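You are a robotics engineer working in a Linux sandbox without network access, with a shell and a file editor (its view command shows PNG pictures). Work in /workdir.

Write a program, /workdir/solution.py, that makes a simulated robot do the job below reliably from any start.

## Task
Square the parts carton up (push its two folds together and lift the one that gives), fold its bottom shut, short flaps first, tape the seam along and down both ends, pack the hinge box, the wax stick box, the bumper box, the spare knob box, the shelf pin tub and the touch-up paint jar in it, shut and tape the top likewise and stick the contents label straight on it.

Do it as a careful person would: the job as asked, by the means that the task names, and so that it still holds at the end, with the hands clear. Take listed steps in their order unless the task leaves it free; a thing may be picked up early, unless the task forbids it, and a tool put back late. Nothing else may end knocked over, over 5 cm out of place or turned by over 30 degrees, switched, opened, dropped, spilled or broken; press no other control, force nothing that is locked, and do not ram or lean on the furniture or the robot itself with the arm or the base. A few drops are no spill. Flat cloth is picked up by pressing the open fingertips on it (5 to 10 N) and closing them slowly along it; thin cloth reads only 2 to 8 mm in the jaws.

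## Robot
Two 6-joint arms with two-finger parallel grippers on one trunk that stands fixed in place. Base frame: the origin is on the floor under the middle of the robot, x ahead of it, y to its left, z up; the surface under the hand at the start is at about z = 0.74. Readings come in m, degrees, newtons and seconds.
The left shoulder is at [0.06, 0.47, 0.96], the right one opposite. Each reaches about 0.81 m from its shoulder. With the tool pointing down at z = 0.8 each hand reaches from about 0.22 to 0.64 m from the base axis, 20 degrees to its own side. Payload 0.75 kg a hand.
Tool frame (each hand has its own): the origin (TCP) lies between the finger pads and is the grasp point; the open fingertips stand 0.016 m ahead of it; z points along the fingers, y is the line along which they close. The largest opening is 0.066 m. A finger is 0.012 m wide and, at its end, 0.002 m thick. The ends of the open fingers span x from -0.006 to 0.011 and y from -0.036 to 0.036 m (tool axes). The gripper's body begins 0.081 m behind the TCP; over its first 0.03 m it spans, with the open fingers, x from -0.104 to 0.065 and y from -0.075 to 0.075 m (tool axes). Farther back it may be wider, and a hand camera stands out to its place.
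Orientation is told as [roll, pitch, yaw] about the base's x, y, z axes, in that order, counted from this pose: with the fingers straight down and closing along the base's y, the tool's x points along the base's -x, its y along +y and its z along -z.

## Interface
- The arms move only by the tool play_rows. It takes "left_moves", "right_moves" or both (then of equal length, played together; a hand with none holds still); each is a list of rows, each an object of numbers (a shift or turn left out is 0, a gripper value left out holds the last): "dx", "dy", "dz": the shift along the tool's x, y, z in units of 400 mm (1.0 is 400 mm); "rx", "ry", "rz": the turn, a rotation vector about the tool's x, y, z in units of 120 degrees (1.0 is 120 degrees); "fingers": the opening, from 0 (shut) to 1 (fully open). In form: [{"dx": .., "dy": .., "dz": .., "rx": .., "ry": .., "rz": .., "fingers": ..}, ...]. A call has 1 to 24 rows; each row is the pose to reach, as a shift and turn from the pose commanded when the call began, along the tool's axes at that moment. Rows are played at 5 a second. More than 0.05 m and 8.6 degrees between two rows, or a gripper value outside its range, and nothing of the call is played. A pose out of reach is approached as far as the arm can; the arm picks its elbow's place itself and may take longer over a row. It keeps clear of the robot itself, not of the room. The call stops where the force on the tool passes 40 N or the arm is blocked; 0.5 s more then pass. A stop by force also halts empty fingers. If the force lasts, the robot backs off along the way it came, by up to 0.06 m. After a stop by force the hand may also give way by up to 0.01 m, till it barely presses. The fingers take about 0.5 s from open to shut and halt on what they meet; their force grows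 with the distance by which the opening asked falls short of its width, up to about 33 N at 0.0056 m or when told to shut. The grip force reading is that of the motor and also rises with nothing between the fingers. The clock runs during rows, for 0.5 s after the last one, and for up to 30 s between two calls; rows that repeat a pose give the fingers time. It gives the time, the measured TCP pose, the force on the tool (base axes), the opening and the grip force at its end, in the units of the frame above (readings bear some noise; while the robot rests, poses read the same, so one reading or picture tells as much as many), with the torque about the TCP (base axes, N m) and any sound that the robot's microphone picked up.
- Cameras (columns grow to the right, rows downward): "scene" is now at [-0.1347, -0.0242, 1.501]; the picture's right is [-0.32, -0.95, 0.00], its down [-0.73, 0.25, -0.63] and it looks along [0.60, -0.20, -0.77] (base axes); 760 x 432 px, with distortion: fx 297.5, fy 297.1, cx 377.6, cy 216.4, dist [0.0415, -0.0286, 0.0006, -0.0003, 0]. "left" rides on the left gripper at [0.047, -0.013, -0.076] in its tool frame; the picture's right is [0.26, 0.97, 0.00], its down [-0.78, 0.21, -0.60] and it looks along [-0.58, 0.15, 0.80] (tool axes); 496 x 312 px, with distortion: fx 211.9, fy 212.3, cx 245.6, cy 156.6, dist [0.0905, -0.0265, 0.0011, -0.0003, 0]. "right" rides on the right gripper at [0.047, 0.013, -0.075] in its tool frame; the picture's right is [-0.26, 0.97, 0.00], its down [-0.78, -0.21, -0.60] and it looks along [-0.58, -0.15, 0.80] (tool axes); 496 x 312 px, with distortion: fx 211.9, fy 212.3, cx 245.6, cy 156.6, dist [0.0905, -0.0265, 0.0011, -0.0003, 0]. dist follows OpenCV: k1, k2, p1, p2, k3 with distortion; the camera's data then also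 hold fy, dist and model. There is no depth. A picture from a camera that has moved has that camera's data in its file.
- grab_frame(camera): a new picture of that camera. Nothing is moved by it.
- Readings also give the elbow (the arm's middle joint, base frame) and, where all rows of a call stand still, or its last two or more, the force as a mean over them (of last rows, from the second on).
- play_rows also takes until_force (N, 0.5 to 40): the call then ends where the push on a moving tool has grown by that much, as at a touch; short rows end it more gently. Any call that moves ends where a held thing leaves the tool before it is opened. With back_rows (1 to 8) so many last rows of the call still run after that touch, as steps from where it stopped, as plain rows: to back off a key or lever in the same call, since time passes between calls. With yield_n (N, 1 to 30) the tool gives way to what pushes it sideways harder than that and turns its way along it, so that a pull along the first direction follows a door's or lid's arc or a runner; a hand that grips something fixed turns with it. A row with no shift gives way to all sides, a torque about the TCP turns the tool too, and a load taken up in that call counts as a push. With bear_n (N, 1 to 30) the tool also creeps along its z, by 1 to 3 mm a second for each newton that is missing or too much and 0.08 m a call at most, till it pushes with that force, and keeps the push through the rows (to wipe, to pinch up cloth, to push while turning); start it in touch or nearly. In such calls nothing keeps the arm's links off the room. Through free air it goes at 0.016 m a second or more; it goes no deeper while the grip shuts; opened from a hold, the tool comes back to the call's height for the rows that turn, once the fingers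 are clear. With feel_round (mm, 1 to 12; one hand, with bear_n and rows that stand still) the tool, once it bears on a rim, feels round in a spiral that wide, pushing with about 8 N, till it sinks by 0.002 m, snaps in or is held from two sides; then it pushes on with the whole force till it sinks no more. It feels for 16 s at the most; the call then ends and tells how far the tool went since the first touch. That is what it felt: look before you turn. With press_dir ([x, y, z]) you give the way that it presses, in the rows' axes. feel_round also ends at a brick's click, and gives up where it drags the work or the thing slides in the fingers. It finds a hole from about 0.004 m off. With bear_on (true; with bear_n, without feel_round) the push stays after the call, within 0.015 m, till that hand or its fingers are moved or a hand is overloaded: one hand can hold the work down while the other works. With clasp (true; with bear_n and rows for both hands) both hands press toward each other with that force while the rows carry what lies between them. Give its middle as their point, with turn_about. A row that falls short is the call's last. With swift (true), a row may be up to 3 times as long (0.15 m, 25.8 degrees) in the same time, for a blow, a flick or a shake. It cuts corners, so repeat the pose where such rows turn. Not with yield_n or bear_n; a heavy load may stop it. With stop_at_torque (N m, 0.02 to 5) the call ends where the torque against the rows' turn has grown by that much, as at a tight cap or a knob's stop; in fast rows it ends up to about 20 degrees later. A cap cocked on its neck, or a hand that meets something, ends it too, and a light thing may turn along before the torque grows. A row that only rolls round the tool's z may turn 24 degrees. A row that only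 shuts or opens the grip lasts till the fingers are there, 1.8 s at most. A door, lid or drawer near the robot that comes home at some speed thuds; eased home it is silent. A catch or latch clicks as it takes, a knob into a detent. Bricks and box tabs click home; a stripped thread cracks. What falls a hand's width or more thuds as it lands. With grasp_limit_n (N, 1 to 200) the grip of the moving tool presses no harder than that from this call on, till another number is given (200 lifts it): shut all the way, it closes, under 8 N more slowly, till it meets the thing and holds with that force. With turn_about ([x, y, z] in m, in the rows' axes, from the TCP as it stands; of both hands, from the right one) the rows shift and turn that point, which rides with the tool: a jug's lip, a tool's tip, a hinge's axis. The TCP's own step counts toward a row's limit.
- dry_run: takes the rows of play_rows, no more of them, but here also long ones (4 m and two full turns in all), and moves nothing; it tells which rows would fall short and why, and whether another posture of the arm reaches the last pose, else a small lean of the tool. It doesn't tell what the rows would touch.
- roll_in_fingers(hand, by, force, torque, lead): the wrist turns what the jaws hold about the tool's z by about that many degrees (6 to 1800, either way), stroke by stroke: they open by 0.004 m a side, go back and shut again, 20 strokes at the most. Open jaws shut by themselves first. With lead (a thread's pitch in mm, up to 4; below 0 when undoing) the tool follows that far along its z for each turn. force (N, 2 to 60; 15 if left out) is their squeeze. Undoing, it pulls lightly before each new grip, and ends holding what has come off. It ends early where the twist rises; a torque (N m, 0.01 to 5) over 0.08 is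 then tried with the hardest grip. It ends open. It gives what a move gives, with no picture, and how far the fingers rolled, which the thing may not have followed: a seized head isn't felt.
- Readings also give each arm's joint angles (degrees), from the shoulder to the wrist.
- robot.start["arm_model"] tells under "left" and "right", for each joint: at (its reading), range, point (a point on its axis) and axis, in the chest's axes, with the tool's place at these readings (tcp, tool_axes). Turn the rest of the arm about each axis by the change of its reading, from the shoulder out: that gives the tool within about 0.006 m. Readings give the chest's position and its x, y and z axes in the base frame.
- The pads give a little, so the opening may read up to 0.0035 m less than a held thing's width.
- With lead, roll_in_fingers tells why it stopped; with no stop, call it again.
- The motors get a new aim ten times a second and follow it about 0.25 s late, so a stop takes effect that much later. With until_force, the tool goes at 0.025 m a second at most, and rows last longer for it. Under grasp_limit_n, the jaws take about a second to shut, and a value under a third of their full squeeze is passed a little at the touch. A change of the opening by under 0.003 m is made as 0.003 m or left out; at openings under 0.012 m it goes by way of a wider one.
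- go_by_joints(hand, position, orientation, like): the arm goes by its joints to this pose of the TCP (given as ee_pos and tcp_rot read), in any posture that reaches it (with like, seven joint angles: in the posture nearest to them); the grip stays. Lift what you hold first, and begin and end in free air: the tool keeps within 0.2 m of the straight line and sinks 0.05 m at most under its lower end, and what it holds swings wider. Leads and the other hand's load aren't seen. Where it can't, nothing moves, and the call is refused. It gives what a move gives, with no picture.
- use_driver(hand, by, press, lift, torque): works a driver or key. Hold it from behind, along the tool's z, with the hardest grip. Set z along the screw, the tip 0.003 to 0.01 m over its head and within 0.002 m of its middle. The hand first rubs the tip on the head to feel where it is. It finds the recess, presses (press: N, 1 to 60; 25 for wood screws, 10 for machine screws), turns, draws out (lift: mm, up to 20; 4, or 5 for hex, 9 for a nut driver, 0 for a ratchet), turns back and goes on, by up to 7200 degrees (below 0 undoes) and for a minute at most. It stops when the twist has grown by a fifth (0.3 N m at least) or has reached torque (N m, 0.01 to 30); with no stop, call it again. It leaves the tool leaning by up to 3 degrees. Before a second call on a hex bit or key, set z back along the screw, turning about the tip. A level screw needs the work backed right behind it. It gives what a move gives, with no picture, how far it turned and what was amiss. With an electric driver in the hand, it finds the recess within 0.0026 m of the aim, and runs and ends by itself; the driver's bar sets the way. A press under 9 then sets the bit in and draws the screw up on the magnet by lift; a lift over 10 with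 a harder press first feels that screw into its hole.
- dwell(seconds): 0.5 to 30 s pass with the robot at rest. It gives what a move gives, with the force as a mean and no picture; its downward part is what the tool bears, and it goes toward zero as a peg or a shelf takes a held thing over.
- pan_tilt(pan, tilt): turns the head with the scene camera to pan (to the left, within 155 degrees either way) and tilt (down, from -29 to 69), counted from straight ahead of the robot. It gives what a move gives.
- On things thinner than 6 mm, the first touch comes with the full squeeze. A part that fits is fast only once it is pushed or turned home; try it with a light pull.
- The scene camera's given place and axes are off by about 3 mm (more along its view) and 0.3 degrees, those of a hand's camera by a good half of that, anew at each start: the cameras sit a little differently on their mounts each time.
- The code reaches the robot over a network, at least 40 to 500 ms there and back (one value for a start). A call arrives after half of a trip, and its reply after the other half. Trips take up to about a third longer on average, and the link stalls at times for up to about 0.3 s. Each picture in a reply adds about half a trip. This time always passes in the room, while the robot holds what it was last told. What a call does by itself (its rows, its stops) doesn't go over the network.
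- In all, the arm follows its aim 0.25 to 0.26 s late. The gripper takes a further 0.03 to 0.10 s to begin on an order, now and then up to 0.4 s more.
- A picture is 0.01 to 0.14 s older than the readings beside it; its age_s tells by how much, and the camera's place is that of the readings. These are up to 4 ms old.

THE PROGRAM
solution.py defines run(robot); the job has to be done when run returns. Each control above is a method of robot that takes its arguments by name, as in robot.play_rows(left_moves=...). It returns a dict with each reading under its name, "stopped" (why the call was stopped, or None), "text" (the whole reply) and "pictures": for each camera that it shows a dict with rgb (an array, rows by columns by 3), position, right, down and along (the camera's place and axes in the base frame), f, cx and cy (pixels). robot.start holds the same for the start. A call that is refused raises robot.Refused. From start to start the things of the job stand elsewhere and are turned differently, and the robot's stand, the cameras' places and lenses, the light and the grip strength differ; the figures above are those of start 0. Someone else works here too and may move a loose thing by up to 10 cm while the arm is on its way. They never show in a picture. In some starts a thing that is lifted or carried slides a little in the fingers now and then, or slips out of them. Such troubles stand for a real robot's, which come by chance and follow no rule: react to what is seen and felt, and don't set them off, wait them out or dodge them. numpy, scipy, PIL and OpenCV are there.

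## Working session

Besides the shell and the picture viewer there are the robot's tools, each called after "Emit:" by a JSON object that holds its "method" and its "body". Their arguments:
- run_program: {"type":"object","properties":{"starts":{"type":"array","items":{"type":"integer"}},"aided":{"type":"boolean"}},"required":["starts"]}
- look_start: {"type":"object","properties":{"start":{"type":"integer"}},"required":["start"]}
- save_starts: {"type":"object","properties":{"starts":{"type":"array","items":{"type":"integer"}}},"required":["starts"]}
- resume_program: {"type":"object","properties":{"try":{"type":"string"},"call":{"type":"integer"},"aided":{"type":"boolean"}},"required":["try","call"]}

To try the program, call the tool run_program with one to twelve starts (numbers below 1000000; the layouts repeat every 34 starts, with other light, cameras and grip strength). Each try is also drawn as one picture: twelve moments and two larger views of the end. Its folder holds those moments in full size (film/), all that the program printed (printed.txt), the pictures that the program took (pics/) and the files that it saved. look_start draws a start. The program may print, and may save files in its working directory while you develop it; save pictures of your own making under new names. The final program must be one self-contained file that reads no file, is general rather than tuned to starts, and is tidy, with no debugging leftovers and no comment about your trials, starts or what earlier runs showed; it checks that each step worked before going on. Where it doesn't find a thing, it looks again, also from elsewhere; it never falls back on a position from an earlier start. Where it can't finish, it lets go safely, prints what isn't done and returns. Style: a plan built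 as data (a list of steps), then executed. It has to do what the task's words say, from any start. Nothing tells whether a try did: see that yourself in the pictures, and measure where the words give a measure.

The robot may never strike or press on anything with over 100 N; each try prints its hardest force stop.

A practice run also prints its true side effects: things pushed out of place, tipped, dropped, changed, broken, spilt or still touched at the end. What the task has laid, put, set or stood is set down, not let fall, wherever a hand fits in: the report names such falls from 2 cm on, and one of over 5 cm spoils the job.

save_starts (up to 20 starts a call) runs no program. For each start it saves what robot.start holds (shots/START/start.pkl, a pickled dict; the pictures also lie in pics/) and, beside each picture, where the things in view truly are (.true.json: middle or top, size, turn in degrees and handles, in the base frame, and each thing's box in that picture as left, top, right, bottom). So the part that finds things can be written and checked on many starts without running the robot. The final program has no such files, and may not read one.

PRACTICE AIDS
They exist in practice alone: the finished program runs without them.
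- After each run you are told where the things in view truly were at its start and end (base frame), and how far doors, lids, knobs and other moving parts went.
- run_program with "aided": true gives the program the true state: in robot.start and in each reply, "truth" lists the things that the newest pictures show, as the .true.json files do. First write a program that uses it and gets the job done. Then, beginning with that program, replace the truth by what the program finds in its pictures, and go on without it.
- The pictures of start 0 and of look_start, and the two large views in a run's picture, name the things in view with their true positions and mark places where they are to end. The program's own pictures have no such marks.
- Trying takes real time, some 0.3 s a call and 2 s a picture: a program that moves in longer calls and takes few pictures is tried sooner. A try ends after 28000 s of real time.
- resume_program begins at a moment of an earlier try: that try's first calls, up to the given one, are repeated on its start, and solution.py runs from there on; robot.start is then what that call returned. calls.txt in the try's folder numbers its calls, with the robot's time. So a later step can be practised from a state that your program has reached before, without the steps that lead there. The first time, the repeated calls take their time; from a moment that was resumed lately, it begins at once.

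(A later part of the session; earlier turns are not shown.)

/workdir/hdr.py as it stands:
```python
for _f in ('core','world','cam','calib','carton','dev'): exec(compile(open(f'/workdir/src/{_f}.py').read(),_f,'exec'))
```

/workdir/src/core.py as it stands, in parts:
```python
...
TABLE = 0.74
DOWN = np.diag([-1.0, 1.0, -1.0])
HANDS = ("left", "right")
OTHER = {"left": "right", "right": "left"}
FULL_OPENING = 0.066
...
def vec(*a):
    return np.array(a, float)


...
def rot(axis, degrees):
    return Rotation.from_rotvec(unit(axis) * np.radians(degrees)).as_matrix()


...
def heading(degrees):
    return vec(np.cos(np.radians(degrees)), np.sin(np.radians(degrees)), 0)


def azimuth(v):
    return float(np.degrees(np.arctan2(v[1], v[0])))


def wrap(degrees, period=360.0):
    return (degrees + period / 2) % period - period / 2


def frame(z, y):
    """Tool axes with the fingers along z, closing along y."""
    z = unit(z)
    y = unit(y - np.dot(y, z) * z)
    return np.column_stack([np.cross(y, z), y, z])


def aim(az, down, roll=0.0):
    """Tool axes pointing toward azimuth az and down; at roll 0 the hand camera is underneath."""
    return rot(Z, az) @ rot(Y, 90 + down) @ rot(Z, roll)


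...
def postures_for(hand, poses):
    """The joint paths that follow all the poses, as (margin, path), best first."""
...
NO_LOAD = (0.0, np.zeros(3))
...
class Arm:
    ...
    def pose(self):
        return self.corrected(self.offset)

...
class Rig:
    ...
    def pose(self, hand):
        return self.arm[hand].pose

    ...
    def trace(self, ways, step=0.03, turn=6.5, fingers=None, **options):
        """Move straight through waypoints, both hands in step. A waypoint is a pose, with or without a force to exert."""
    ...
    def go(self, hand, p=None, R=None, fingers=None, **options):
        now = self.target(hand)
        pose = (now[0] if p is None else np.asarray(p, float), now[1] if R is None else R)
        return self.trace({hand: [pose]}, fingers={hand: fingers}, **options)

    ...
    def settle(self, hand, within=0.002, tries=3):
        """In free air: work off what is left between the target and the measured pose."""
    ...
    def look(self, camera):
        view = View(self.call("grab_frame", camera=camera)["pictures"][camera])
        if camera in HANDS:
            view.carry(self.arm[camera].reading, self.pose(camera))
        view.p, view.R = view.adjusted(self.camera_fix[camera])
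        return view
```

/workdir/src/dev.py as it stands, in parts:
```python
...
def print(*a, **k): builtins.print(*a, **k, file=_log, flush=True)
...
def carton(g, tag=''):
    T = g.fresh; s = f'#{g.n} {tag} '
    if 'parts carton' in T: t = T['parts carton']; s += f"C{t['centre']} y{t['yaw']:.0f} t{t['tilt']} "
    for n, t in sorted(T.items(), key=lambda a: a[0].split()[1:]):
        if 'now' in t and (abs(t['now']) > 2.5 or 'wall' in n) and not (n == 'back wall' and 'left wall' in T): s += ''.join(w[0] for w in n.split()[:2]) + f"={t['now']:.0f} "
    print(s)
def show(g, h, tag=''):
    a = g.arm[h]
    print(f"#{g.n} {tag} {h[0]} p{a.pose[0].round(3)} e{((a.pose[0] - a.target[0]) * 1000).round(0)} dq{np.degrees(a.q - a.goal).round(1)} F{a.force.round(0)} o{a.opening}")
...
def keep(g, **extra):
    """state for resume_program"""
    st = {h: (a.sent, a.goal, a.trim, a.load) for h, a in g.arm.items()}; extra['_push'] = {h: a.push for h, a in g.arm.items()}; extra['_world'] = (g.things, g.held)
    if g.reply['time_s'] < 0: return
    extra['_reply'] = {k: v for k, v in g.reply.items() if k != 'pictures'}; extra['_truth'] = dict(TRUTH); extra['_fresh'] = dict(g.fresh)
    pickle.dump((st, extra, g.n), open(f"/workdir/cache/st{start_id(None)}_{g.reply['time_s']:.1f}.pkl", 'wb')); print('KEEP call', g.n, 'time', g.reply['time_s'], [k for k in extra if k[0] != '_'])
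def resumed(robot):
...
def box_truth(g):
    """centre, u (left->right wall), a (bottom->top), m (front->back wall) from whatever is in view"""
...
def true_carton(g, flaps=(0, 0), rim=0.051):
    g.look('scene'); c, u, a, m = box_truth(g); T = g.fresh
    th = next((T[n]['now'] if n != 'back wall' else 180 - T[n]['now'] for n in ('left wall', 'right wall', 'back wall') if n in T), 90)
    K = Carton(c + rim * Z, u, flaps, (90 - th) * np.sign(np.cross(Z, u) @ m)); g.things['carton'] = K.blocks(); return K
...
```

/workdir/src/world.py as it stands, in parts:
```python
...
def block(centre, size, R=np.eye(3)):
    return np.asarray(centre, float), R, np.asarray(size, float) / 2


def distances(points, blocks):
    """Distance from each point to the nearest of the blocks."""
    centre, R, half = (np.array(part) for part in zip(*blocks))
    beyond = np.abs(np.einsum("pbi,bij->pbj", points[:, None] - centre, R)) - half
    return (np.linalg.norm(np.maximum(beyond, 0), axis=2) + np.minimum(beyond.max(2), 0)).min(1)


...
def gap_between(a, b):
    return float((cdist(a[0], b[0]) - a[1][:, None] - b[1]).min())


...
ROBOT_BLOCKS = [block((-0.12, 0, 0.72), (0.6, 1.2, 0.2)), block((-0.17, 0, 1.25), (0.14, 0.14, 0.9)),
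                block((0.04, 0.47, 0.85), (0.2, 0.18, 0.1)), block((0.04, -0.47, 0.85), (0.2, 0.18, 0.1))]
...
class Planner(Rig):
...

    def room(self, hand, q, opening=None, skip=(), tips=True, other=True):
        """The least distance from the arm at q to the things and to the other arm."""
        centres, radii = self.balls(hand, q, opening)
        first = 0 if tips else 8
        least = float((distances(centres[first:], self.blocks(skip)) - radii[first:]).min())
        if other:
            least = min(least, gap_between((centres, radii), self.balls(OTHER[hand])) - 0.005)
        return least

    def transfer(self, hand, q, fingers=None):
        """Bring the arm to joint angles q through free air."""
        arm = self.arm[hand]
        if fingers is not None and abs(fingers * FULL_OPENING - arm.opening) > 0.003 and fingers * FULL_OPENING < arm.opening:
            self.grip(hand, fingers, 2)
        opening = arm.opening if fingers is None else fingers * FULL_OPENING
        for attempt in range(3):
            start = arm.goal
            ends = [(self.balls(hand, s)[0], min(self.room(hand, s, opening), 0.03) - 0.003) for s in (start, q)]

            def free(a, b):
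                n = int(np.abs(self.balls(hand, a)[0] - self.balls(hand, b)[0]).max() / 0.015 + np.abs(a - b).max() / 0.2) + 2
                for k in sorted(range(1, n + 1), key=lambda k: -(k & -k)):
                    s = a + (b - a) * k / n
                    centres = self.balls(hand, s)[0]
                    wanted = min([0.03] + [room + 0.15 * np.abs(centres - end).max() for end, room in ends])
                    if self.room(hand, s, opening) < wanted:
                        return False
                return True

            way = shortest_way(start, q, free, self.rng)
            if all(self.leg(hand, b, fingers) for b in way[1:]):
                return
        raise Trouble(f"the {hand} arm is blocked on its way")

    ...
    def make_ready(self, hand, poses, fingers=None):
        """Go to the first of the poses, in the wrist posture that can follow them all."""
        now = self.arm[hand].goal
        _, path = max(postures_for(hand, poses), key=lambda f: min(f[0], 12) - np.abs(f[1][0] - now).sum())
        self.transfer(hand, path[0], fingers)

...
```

```bash
cd /workdir; python3 - <<'E'
s=open('src/world.py').read()
i=s.index("    def room(self"); j=s.index("    def transfer(self")
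s=s[:i]+'''    def room(self, hand, q, opening=None, skip=(), other=True):
        """The least distance from the arm at q to the things and to the other arm.

        The robot guards its own body by the joints' readings, so that is checked for the readings as well."""
        true, read = self.balls(hand, q, opening), self.balls(hand, q - self.arm[hand].offset, opening)
        least = min((distances(true[0], self.blocks(skip)) - true[1]).min(), (distances(read[0], ROBOT_BLOCKS) - read[1]).min())
        if other:
            mate = self.arm[OTHER[hand]]
            least = min(least, gap_between(true, self.balls(mate.hand)) - 0.005,
                        gap_between(read, self.balls(mate.hand, mate.goal - mate.offset)))
        return float(least)

    def rate(self, hand, way, fingers, skip=(), other=False):
        """How much room there is along a way, a degree to a joint's limit counting as 1.5 mm."""
        try:
            found = postures_for(hand, way)
        except OutOfReach:
            return -1.0
        margin, path = found[0]
        room = min(self.room(hand, q, fingers * FULL_OPENING, skip, other) for q in path[::-2] + path[:1])
        return min(room, 0.0015 * margin)

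'''+s[j:]
open('src/world.py','w').write(s)
E
cat > src/things.py <<'E'


# ---------------------------------------------------------------- the other things of the job

ITEM_SIZE = {"hinge box": (0.078, 0.044, 0.040), "wax stick box": (0.075, 0.032, 0.022), "bumper box": (0.062, 0.040, 0.020),
             "spare knob box": (0.046, 0.042, 0.040), "shelf pin tub": (0.041, 0.041, 0.034), "touch-up paint jar": (0.041, 0.041, 0.042)}
ROUND = ("shelf pin tub", "touch-up paint jar")


class Item:
    """A thing to pack: the middle of its underside and the direction of its length."""

    def __init__(self, name, foot, yaw):
        self.name, self.foot, self.yaw = name, np.array(foot, float), yaw
        self.size = vec(*ITEM_SIZE[name])

    def blocks(self):
        middle = self.foot + self.size[2] / 2 * Z
        if self.name in ROUND:
            return [block(middle, self.size * [0.92, 0.38, 1], rot(Z, a)) for a in (0, 45, 90, 135)]
        return [block(middle, self.size, rot(Z, self.yaw))]

    def grip(self, tilt, along=0.0):
        """Tool pose in the item's frame, closing across it and leaning back along it by tilt."""
        return vec(along, 0, max(0.022, self.size[2] - 0.013)), rot(Y, -tilt) @ DOWN

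    def balls(self, grip):
        r = min(self.size[1:]) / 2
        reach = self.size / 2 - r
        centres = np.array([vec(x, y, self.size[2] / 2) for x in (-reach[0], 0, reach[0]) for y in (-reach[1], reach[1])])
        return np.column_stack([(centres - grip[0]) @ grip[1], np.full(len(centres), 1.15 * r)])


def placed(grip, origin, axes):
    """The tool pose for a grip on a thing whose frame has this origin and these axes."""
    return origin + axes @ grip[0], axes @ grip[1]


def raised(pose, by):
    return pose[0] + by * Z, pose[1]


LABEL = vec(0.114, 0.076)


class Feeder:
    """The label feeder, given by the middle of its label and the direction from the label's free edge inward."""

    def __init__(self, middle, yaw):
        self.middle, self.yaw, self.axes = vec(*middle[:2], TABLE + 0.075), yaw, rot(Z, yaw)

    def blocks(self):
        return [block(self.middle + self.axes @ vec(0.026, 0, -0.0375), (0.12, 0.12, 0.075), self.axes)]

    def label_blocks(self):
        return [block(self.middle, (*LABEL, 0.002), self.axes)]
E
cat > src/skills.py <<'E'


# ---------------------------------------------------------------- the steps

L, R = HANDS


def joined(*ways):
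    """Ways for both hands, one after the other."""
    return {hand: sum((way[hand] for way in ways), []) for hand in HANDS}


def clasp(point, az, roll, gap=0.0, force=0.0):
    """Both hands on the carton's end walls: the left one is a pivot, the right one's two fingertips turn it."""
    u = heading(az)
    up, lean = rot(u, roll) @ Z, np.radians(6 * np.cos(np.radians(roll)))
    z = -np.cos(lean) * u - np.sin(lean) * up
    left, right = aim(az, 7), frame(z, np.cross(z, up))
    reach = (LENGTH / 2 + BOARD + 0.001 + gap) * u
    return {L: [(*tip(point - reach + 0.004 * left[:, 0], left), force * u)],
            R: [(*tip(point + reach - 0.002 * right[:, 0], right), -force * u)]}


class Job(Planner):
    def move_carton(self, start, end, top, force=12):
        """Clasp the carton at start and set it down at end (each: point between the hands, azimuth, roll), by way of height top."""
        (p0, az0, roll0), (p1, az1, roll1) = start, end
        over = [(vec(*(p0 + (p1 - p0) * k)[:2], top), az0 + (az1 - az0) * k, roll0 + (roll1 - roll0) * k) for k in np.linspace(0, 1, 13)]
        carry = joined(*(clasp(*at, force=force) for at in over))
        near = clasp(p0 + 0.02 * Z, az0, roll0, 0.035)
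        away = clasp(p1 + 0.02 * Z, az1, roll1, 0.035)
        whole = joined(near, clasp(*start), carry, clasp(*end), away)
        for hand, fingers in ((L, 0), (R, 0.85)):
            self.make_ready(hand, whole[hand], fingers)
        self.trace(clasp(*start, gap=0.012))
        for hand in HANDS:
            self.settle(hand)
        self.trace(joined(clasp(*start, gap=0.001), clasp(*start, force=force)), step=0.007); self.note('clasped')
        self.trace({hand: way[:1] for hand, way in carry.items()}, step=0.015); self.note('up')
        self.trace({hand: way[1:7] for hand, way in carry.items()}, step=0.015, turn=5); self.note('half')
        self.trace({hand: way[7:] for hand, way in carry.items()}, step=0.015, turn=5); self.note('over')
        self.trace(clasp(p1 + 0.012 * Z, az1, roll1, force=force), step=0.015)
        self.trace(clasp(p1 - 0.004 * Z, az1, roll1, force=force), step=0.006); self.note('down')
        self.trace(joined(clasp(*end), clasp(*end, gap=0.012), away), step=0.008); self.note('away')

    def pick(self, hand, item, yaw, grip):
        fingers = min(1.0, (item.size[1] + 0.02) / FULL_OPENING)
        at = placed(grip, item.foot, rot(Z, yaw))
        self.make_ready(hand, [raised(at, 0.07), at], fingers)
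        self.settle(hand)
        self.look(hand)
        self.go(hand, *raised(at, 0.03))
        self.settle(hand)
        self.go(hand, *at, step=0.012)
        width = self.grip(hand, 0); print('  pick', item.name, width)
        del self.things[item.name]
        self.held[hand] = item.balls(grip)
        self.arm[hand].load = (0.6, np.zeros(3))
        self.go(hand, *raised(at, 0.08), step=0.02)

    def release(self, hand, item):
        self.grip(hand, (item.size[1] + 0.01) / FULL_OPENING)
        self.held[hand] = None
        self.arm[hand].load = NO_LOAD

    def set_down(self, hand, item, grip):
        at = placed(grip, item.foot, rot(Z, item.yaw))
        self.make_ready(hand, [raised(at, 0.06), at])
        self.go(hand, *raised(at, 0.015))
        self.settle(hand)
        self.go(hand, *raised(at, -0.002), step=0.008)
        self.release(hand, item)
        self.go(hand, *raised(at, 0.07))
        self.things[item.name] = item.blocks()

    def pack_pose(self, item, grip, along, across, level):
        """The item leans toward the carton's middle, so that the gripper fits between the flaps, and stands on its inner edge."""
        K, side = self.carton, np.sign(across)
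        axes = rot(K.along, side * PACK_LEAN) @ np.column_stack([K.along, K.across, Z])
        edge = vec(*K.at(along, across - side * item.size[1] / 2)[:2], TABLE + level)
        return placed(grip, edge + side * item.size[1] / 2 * axes[:, 1], axes)


PACK_LEAN = 19
E
cat > src/dev2.py <<'E'
def note(g, tag=''):
    g.look('scene'); show(g, 'left', tag); show(g, 'right'); box_truth(g)
Job.note = note
def job(robot):
    global Planner
    Planner = Job; return resumed(robot)
def true_item(g, n):
    t = TRUTH[n]; it = Item(n, vec(*t['centre'][:2], TABLE), t['yaw']); g.things[n] = it.blocks(); return it
def in_carton(g, n):
    t = g.fresh.get(n); K = g.carton
    if not t: return n + ' unseen'
    c = np.array(t['centre']) - K.middle
    return f"{n}: u{c @ K.along * 1000:.0f} a{c @ K.across * 1000:.0f} z{(t['centre'][2] - TABLE) * 1000:.0f} yaw{wrap(t['yaw'] - azimuth(K.along), 180):.0f} tilt{t['tilt']}"
E
echo "for _f in ('core','world','cam','calib','carton','things','skills','dev','dev2'): exec(compile(open(f'/workdir/src/{_f}.py').read(),_f,'exec'))" > hdr.py
cat hdr.py - > solution.py <<'E'
def run(robot):
    g,ex=job(robot); K=true_carton(g,(90,90))
    for n in ITEM_SIZE: true_item(g,n)
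    F=Feeder((.59,.005),0); g.things['feeder']=F.blocks(); g.things['label']=F.label_blocks()
    it=true_item(g,'hinge box'); grip=it.grip(10); g.pick(L,it,it.yaw-180,grip); g.set_down(L,Item(it.name,(.47,.215,TABLE),0),grip)
    g.move_carton((K.middle-.076*Z,azimuth(K.along),-35),(vec(.355,.005,TABLE+.08),-80,145),.94)
    carton(g); keep(g)
E
python3 mock.py 0 732.4
```

```text
   !! call 117 gap 6 margin 8
   !! call 118 gap 6 margin 32
   !! call 119 gap 6 margin 8
   !! call 120 gap 6 margin 8
   !! call 121 gap 7 margin 8
mock ok
```

```bash
cd /workdir; ls; ls runs | tail -5; cat solution.py
```

```text
ana1.py
ana2.py
ana3.py
ana4.py
cache
crop.py
hdr.py
lr.sh
mock.py
mont.py
pics
runs
sh.sh
shots
solution.py
src
start0
tools.py
058_start0
059_start0
060_start0
061_start0
062_start0
for _f in ('core','world','cam','calib','carton','things','skills','dev','dev2'): exec(compile(open(f'/workdir/src/{_f}.py').read(),_f,'exec'))
def run(robot):
    g,ex=job(robot); K=true_carton(g,(90,90))
    for n in ITEM_SIZE: true_item(g,n)
    F=Feeder((.59,.005),0); g.things['feeder']=F.blocks(); g.things['label']=F.label_blocks()
    it=true_item(g,'hinge box'); grip=it.grip(10); g.pick(L,it,it.yaw-180,grip); g.set_down(L,Item(it.name,(.47,.215,TABLE),0),grip)
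    g.move_carton((K.middle-.076*Z,azimuth(K.along),-35),(vec(.355,.005,TABLE+.08),-80,145),.94)
    carton(g); keep(g)
```

```bash
cd /workdir; wc -l src/*.py; cat src/core.py
```

```text
   32 src/calib.py
  165 src/cam.py
   50 src/carton.py
  416 src/core.py
  126 src/dev.py
   13 src/dev2.py
   84 src/skills.py
   72 src/steps0.py
   51 src/steps1.py
   56 src/things.py
  186 src/world.py
 1251 total
import cv2
import numpy as np
from scipy import ndimage
from scipy.optimize import least_squares, minimize
from scipy.spatial.distance import cdist
from scipy.spatial.transform import Rotation

# ---------------------------------------------------------------- geometry

X, Y, Z = np.eye(3)
TABLE = 0.74
DOWN = np.diag([-1.0, 1.0, -1.0])
HANDS = ("left", "right")
OTHER = {"left": "right", "right": "left"}
FULL_OPENING = 0.066


class Trouble(Exception):
    """A step could not be done."""


class OutOfReach(Trouble):
    """The arm cannot take that pose."""


def vec(*a):
    return np.array(a, float)


def unit(v):
    return np.asarray(v, float) / np.linalg.norm(v)


def rot(axis, degrees):
    return Rotation.from_rotvec(unit(axis) * np.radians(degrees)).as_matrix()


def turn_of(R):
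    """Rotation vector of R, in degrees."""
    return Rotation.from_matrix(R).as_rotvec(degrees=True)


def turned(vector):
    return Rotation.from_rotvec(vector, degrees=True).as_matrix()


def heading(degrees):
    return vec(np.cos(np.radians(degrees)), np.sin(np.radians(degrees)), 0)


def azimuth(v):
    return float(np.degrees(np.arctan2(v[1], v[0])))


def wrap(degrees, period=360.0):
    return (degrees + period / 2) % period - period / 2


def frame(z, y):
    """Tool axes with the fingers along z, closing along y."""
    z = unit(z)
    y = unit(y - np.dot(y, z) * z)
    return np.column_stack([np.cross(y, z), y, z])


def aim(az, down, roll=0.0):
    """Tool axes pointing toward azimuth az and down; at roll 0 the hand camera is underneath."""
    return rot(Z, az) @ rot(Y, 90 + down) @ rot(Z, roll)


def between(a, b, k):
    return a[0] + (b[0] - a[0]) * k, a[1] @ turned(turn_of(a[1].T @ b[1]) * k)


def steps_needed(a, b, step, turn):
    far = max(np.linalg.norm(b[0] - a[0]) / step, np.linalg.norm(turn_of(a[1].T @ b[1])) / turn)
    return max(1, int(np.ceil(far - 1e-6)))


# ---------------------------------------------------------------- arm kinematics

SHOULDER = {"left": vec(0.06, 0.47, 0.96), "right": vec(0.06, -0.47, 0.96)}
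ELBOW = vec(0.0595, 0.0, 0.3)
UPPER_ARM, ELBOW_LEAN = np.linalg.norm(ELBOW), np.arctan2(ELBOW[0], ELBOW[2])
FOREARM, WRIST_TO_TCP = 0.3, 0.1997
JOINT_RANGE = np.radians([[-175, 175], [-104, 70], [2, 178], [-175, 175], [-105, 126], [-175, 175]])
JOINT_SIGN = {"left": vec(-1, 1, 1, -1, 1, -1), "right": np.ones(6)}
JOINT_FRICTION = np.radians([0.17, 1.0, 0.5, 0.15, 0.23, 0.2])
JOINT_STIFFNESS = vec(170, 230, 200, 60, 110, 25)


def about_z(a):
    c, s = np.cos(a), np.sin(a)
    return np.array([[c, -s, 0], [s, c, 0], [0, 0, 1]])


def about_y(a):
    c, s = np.cos(a), np.sin(a)
    return np.array([[c, 0, s], [0, 1, 0], [-s, 0, c]])


def chain(hand, q):
    """Point and axis of each joint, and the tool pose."""
    R0 = about_z(q[0])
    R1 = R0 @ about_y(q[1])
    R2 = R1 @ about_y(q[2])
    R3 = R2 @ about_z(q[3])
    R = R3 @ about_y(q[4]) @ about_z(q[5])
    shoulder = SHOULDER[hand]
    elbow = shoulder + R1 @ ELBOW
    wrist = elbow + FOREARM * R2[:, 2]
    points = np.array([shoulder, shoulder, elbow, wrist, wrist, wrist])
    axes = np.array([Z, R0[:, 1], R0[:, 1], R2[:, 2], R3[:, 1], R[:, 2]])
    return points, axes, (wrist + WRIST_TO_TCP * R[:, 2], R)


def fk(hand, q):
    return chain(hand, q)[2]


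def ik(hand, p, R, near=None):
    """Joint angles for a tool pose, in the wrist posture nearest to `near`."""
    w = p - WRIST_TO_TCP * R[:, 2] - SHOULDER[hand]
    cosine = (w @ w - UPPER_ARM ** 2 - FOREARM ** 2) / (2 * UPPER_ARM * FOREARM)
    if abs(cosine) > 1:
        raise OutOfReach(f"the {hand} arm does not reach {np.round(p, 3)}")
    bend = np.arccos(cosine)
    q0 = np.arctan2(w[1], w[0])
    q1 = (np.arctan2(np.hypot(w[0], w[1]), w[2]) - ELBOW_LEAN
          - np.arctan2(FOREARM * np.sin(bend), UPPER_ARM + FOREARM * cosine))
    q2 = bend + ELBOW_LEAN
    W = (about_z(q0) @ about_y(q1 + q2)).T @ R
    q3, q4, q5 = np.arctan2(W[1, 2], W[0, 2]), np.arccos(np.clip(W[2, 2], -1, 1)), np.arctan2(W[2, 1], -W[2, 0])
    q = vec(q0, q1, q2, q3, q4, q5)
    if near is None:
        return q
    return min((q, other_wrist(q)), key=lambda s: np.abs(s - near).sum())


def other_wrist(q):
    """The second wrist posture that gives the same tool pose."""
    return vec(*q[:3], q[3] - np.copysign(np.pi, q[3]), -q[4], q[5] - np.copysign(np.pi, q[5]))


def densify(poses, step=0.03, turn=6.5):
    out = [poses[0]]
    for a, b in zip(poses, poses[1:]):
        n = steps_needed(a, b, step, turn)
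        out += [between(a, b, (i + 1) / n) for i in range(n)]
    return out


def joints_along(hand, poses, q):
    path = []
    for p, R in poses:
        before, q = q, ik(hand, p, R, near=q)
        if np.abs(q - before).max() > 0.9 or np.any(q < JOINT_RANGE[:, 0]) or np.any(q > JOINT_RANGE[:, 1]):
            raise OutOfReach(f"the {hand} arm's joints cannot follow to {np.round(p, 3)}")
        path.append(q)
    return path


def postures_for(hand, poses):
    """The joint paths that follow all the poses, as (margin, path), best first."""
    poses, found = densify([pose[:2] for pose in poses]), []
    first = ik(hand, *poses[0])
    for q in (first, other_wrist(first)):
        try:
            path = joints_along(hand, poses, q)
            found.append((min(map(joint_margin, path)), path))
        except OutOfReach:
            pass
    if not found:
        raise OutOfReach(f"the {hand} arm cannot follow the way from {np.round(poses[0][0], 3)}")
    return sorted(found, key=lambda f: -f[0])


def joint_margin(q):
    """Degrees left to the nearest joint limit, full stretch or straight wrist."""
    left = min((q - JOINT_RANGE[:, 0]).min(), (JOINT_RANGE[:, 1] - q).min(), q[2] - ELBOW_LEAN - 0.12, abs(q[4]) - 0.1)
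    return float(np.degrees(left))


def joint_torques(hand, q, force, at):
    points, axes, _ = chain(hand, q)
    return np.cross(axes, at - points) @ force


def sag(hand, q, load):
    """How far the soft joints give under the arm's own weight and a load (newtons, place in the tool frame)."""
    points, axes, (p, R) = chain(hand, q)
    own = (joint_torques(hand, q, -5.5 * Z, points[2]) * [0, 1, 0, 0, 0, 0]
           + joint_torques(hand, q, -6.9 * Z, (points[2] + points[3]) / 2) * [0, 1, 1, 0, 0, 0]
           + joint_torques(hand, q, -8.8 * Z, points[3] + 0.08 * R[:, 2]))
    give = np.radians(own * [0, 0.2, 0.17, 0, 0, 0] + [0, -0.72, -0.58, 0, 0, 0])
    return give + joint_torques(hand, q, -load[0] * Z, p + R @ load[1]) / JOINT_STIFFNESS


# ---------------------------------------------------------------- motion

NO_LOAD = (0.0, np.zeros(3))


def halted(reply):
    return bool(reply["stopped"]) or "now the measured one" in reply["text"]


class Arm:
    """One arm's state. Poses are true ones: the readings corrected by the calibrated joint offsets."""

    def __init__(self, hand, reply):
        self.hand = hand
        self.offset = np.zeros(6)
        self.load = NO_LOAD
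        self.point = np.zeros(3)
        self.read(reply)
        self.resync()

    def read(self, reply):
        hand = self.hand
        angles = np.radians(np.delete(reply[hand + "_joint angles"], 2))
        self.angles = angles * JOINT_SIGN[hand]
        self.reading = (np.array(reply[hand + "_ee_pos"], float),
                        Rotation.from_euler("xyz", reply[hand + "_tcp_rot"], degrees=True).as_matrix() @ DOWN)
        self.opening = reply[hand + "_opening"]
        self.force = np.array(reply[hand + "_contact_force"], float)

    def resync(self):
        """Take the measured pose as the commanded one, as the robot does after a stop."""
        self.sent = self.reading
        self.goal = self.q
        self.trim = np.zeros(6)
        self.push = np.zeros(3)

    def corrected(self, offset):
        (p0, R0), (p1, R1) = fk(self.hand, self.angles), fk(self.hand, self.angles + offset)
        return self.reading[0] + p1 - p0, R1 @ R0.T @ self.reading[1]

    @property
    def pose(self):
        return self.corrected(self.offset)

    @property
    def q(self):
        rough = self.angles + self.offset
        try:
            fine = ik(self.hand, *self.pose, near=rough)
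        except OutOfReach:
            return rough
        return fine if np.abs(fine - rough).max() < 0.006 else rough

    @property
    def target(self):
        return fk(self.hand, self.goal)

    def command(self, q, lead, push):
        """The pose to send so that the soft joints come to q while the tool pushes; lead overcomes their friction."""
        c = q - self.offset - sag(self.hand, q, self.load) + self.trim + lead * JOINT_FRICTION
        p, R = fk(self.hand, q)
        c += joint_torques(self.hand, q, push, p + R @ self.point) / JOINT_STIFFNESS
        c[2] = max(c[2], ELBOW_LEAN + 0.08)
        return fk(self.hand, np.clip(c, JOINT_RANGE[:, 0] + 0.01, JOINT_RANGE[:, 1] - 0.01))

    def commands(self, path, start, pushes):
        lead, out = np.zeros(6), []
        for before, q, push in zip([start] + path, path, pushes):
            lead = np.clip(lead + (q - before) / np.radians(0.12), -1, 1)
            out.append(self.command(q, lead, push))
        return out + [out[-1], self.command(path[-1], np.zeros(6), pushes[-1])]


class Rig:
    """Moves both arms and takes pictures."""

    def __init__(self, robot):
        self.robot = robot
        self.arm = {hand: Arm(hand, robot.start) for hand in HANDS}
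        self.reply = robot.start
        self.camera_fix = {name: np.zeros(6) for name in ("scene",) + HANDS}

    def call(self, name, **arguments):
        reply = getattr(self.robot, name)(**arguments)
        if "left_ee_pos" in reply:
            self.reply = reply
            for arm in self.arm.values():
                arm.read(reply)
        return reply

    def pose(self, hand):
        return self.arm[hand].pose

    def target(self, hand):
        return self.arm[hand].target

    def send(self, poses, fingers, **options):
        """Play commanded poses (hand: list); False if the robot stopped or fell short."""
        rows = {hand: [] for hand in poses}
        for k in range(len(next(iter(poses.values())))):
            last = {hand: rows[hand][-1] if k else self.arm[hand].sent for hand in poses}
            n = max(steps_needed(last[hand], poses[hand][k], 0.048, 8.3) for hand in poses)
            for hand in poses:
                rows[hand] += [between(last[hand], poses[hand][k], (i + 1) / n) for i in range(n)]
        for first in range(0, len(next(iter(rows.values()))), 24):
            moves = {}
            for hand in rows:
                p0, R0 = self.arm[hand].sent
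                moves[hand + "_moves"] = [
                    dict(zip(("dx", "dy", "dz", "rx", "ry", "rz"),
                             np.r_[R0.T @ (p - p0) / 0.4, turn_of(R0.T @ R) / 120].tolist()),
                         **({} if fingers.get(hand) is None else {"fingers": float(fingers[hand])}))
                    for p, R in rows[hand][first:first + 24]]
            reply = self.call("play_rows", **moves, **options)
            for hand in rows:
                if halted(reply):
                    self.arm[hand].resync()
                else:
                    self.arm[hand].sent = rows[hand][first:first + 24][-1]
            if halted(reply):
                return False
            short = [hand for hand in rows if hand + " hand out of reach" in reply["text"]]
            for hand in short:
                self.arm[hand].resync()
                self.by_joints(hand, self.arm[hand].goal)
            if short:
                return False
        return True

    def follow(self, paths, fingers=None, start=None, pushes=None, **options):
        """Follow joint paths (hand: list of joint vectors) of equal length."""
        poses = {}
        for hand, path in paths.items():
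            arm = self.arm[hand]
            push = pushes[hand] if pushes else [np.zeros(3)] * len(path)
            poses[hand] = arm.commands(path, (start or {}).get(hand, arm.goal), push)
            arm.goal, arm.push = path[-1], push[-1]
        return self.send(poses, fingers or {}, **options)

    def trace(self, ways, step=0.03, turn=6.5, fingers=None, **options):
        """Move straight through waypoints, both hands in step. A waypoint is a pose, with or without a force to exert."""
        dense, pushes = {hand: [] for hand in ways}, {hand: [] for hand in ways}
        last = {hand: (*self.target(hand), self.arm[hand].push) for hand in ways}
        for k in range(len(next(iter(ways.values())))):
            new = {hand: (*ways[hand][k], np.zeros(3))[:3] for hand in ways}
            n = max(max(steps_needed(last[hand], new[hand], step, turn), int(np.linalg.norm(new[hand][2] - last[hand][2]) / 5))
                    for hand in ways)
            for hand in ways:
                dense[hand] += [between(last[hand], new[hand], (i + 1) / n) for i in range(n)]
                pushes[hand] += list(np.linspace(last[hand][2], new[hand][2], n + 1)[1:])
            last = new
        paths = {hand: joints_along(hand, dense[hand], self.arm[hand].goal) for hand in ways}
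        return self.follow(paths, fingers, pushes=pushes, **options)

    def go(self, hand, p=None, R=None, fingers=None, **options):
        now = self.target(hand)
        pose = (now[0] if p is None else np.asarray(p, float), now[1] if R is None else R)
        return self.trace({hand: [pose]}, fingers={hand: fingers}, **options)

    def shift(self, hand, by, **options):
        return self.go(hand, self.target(hand)[0] + by, **options)

    def swing_path(self, hand, q, least=1):
        q0 = self.arm[hand].goal
        n = max(least, int(np.degrees(np.abs(q - q0).max()) / 9) + 1)
        while True:
            path = [q0 + (q - q0) * k / n for k in range(n + 1)]
            poses = [fk(hand, s) for s in path]
            if all(steps_needed(a, b, 0.036, 7.0) == 1 for a, b in zip(poses, poses[1:])):
                return path[1:]
            n += 1 + n // 8

    def swing(self, poses, fingers=None, **options):
        """Move by the joints to poses (hand: pose)."""
        goals = {hand: ik(hand, *pose) for hand, pose in poses.items()}
        n = max(len(self.swing_path(hand, q)) for hand, q in goals.items())
        paths = {hand: self.swing_path(hand, q, n) for hand, q in goals.items()}
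        n = max(map(len, paths.values()))
        return self.follow({hand: path + path[-1:] * (n - len(path)) for hand, path in paths.items()}, fingers, **options)

    def by_joints(self, hand, q):
        """Go straight by the joints, also through a straight wrist."""
        arm = self.arm[hand]
        p, R = arm.command(q, np.zeros(6), np.zeros(3))
        like = np.insert(np.degrees(q - arm.offset) * JOINT_SIGN[hand], 2, 0.0)
        try:
            reply = self.call("go_by_joints", hand=hand, position=p.tolist(), like=like.tolist(),
                              orientation=Rotation.from_matrix(R @ DOWN.T).as_euler("xyz", degrees=True).tolist())
        except self.robot.Refused:
            return False
        arm.sent, arm.goal = (p, R), q
        if halted(reply):
            arm.resync()
        return not halted(reply)

    def settle(self, hand, within=0.002, tries=3):
        """In free air: work off what is left between the target and the measured pose."""
        arm = self.arm[hand]
        for attempt in range(tries):
            (p, R), (p1, R1) = arm.pose, arm.target
            if np.linalg.norm(p1 - p) < within and np.linalg.norm(turn_of(R1 @ R.T)) < 0.7:
                break
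            q = arm.q
            arm.trim = np.clip(arm.trim + (0.8 if attempt else 0.6) * (arm.goal - q), -0.05, 0.05)
            if not self.follow({hand: [arm.goal]}, start={hand: q}):
                break

    def grip(self, hand, opening, rows=4, **options):
        """Set the fingers (0 shut, 1 open) and return their opening in metres."""
        self.send({hand: [self.arm[hand].sent] * rows}, {hand: opening}, **options)
        return self.arm[hand].opening

    def look(self, camera):
        view = View(self.call("grab_frame", camera=camera)["pictures"][camera])
        if camera in HANDS:
            view.carry(self.arm[camera].reading, self.pose(camera))
        view.p, view.R = view.adjusted(self.camera_fix[camera])
        return view
```

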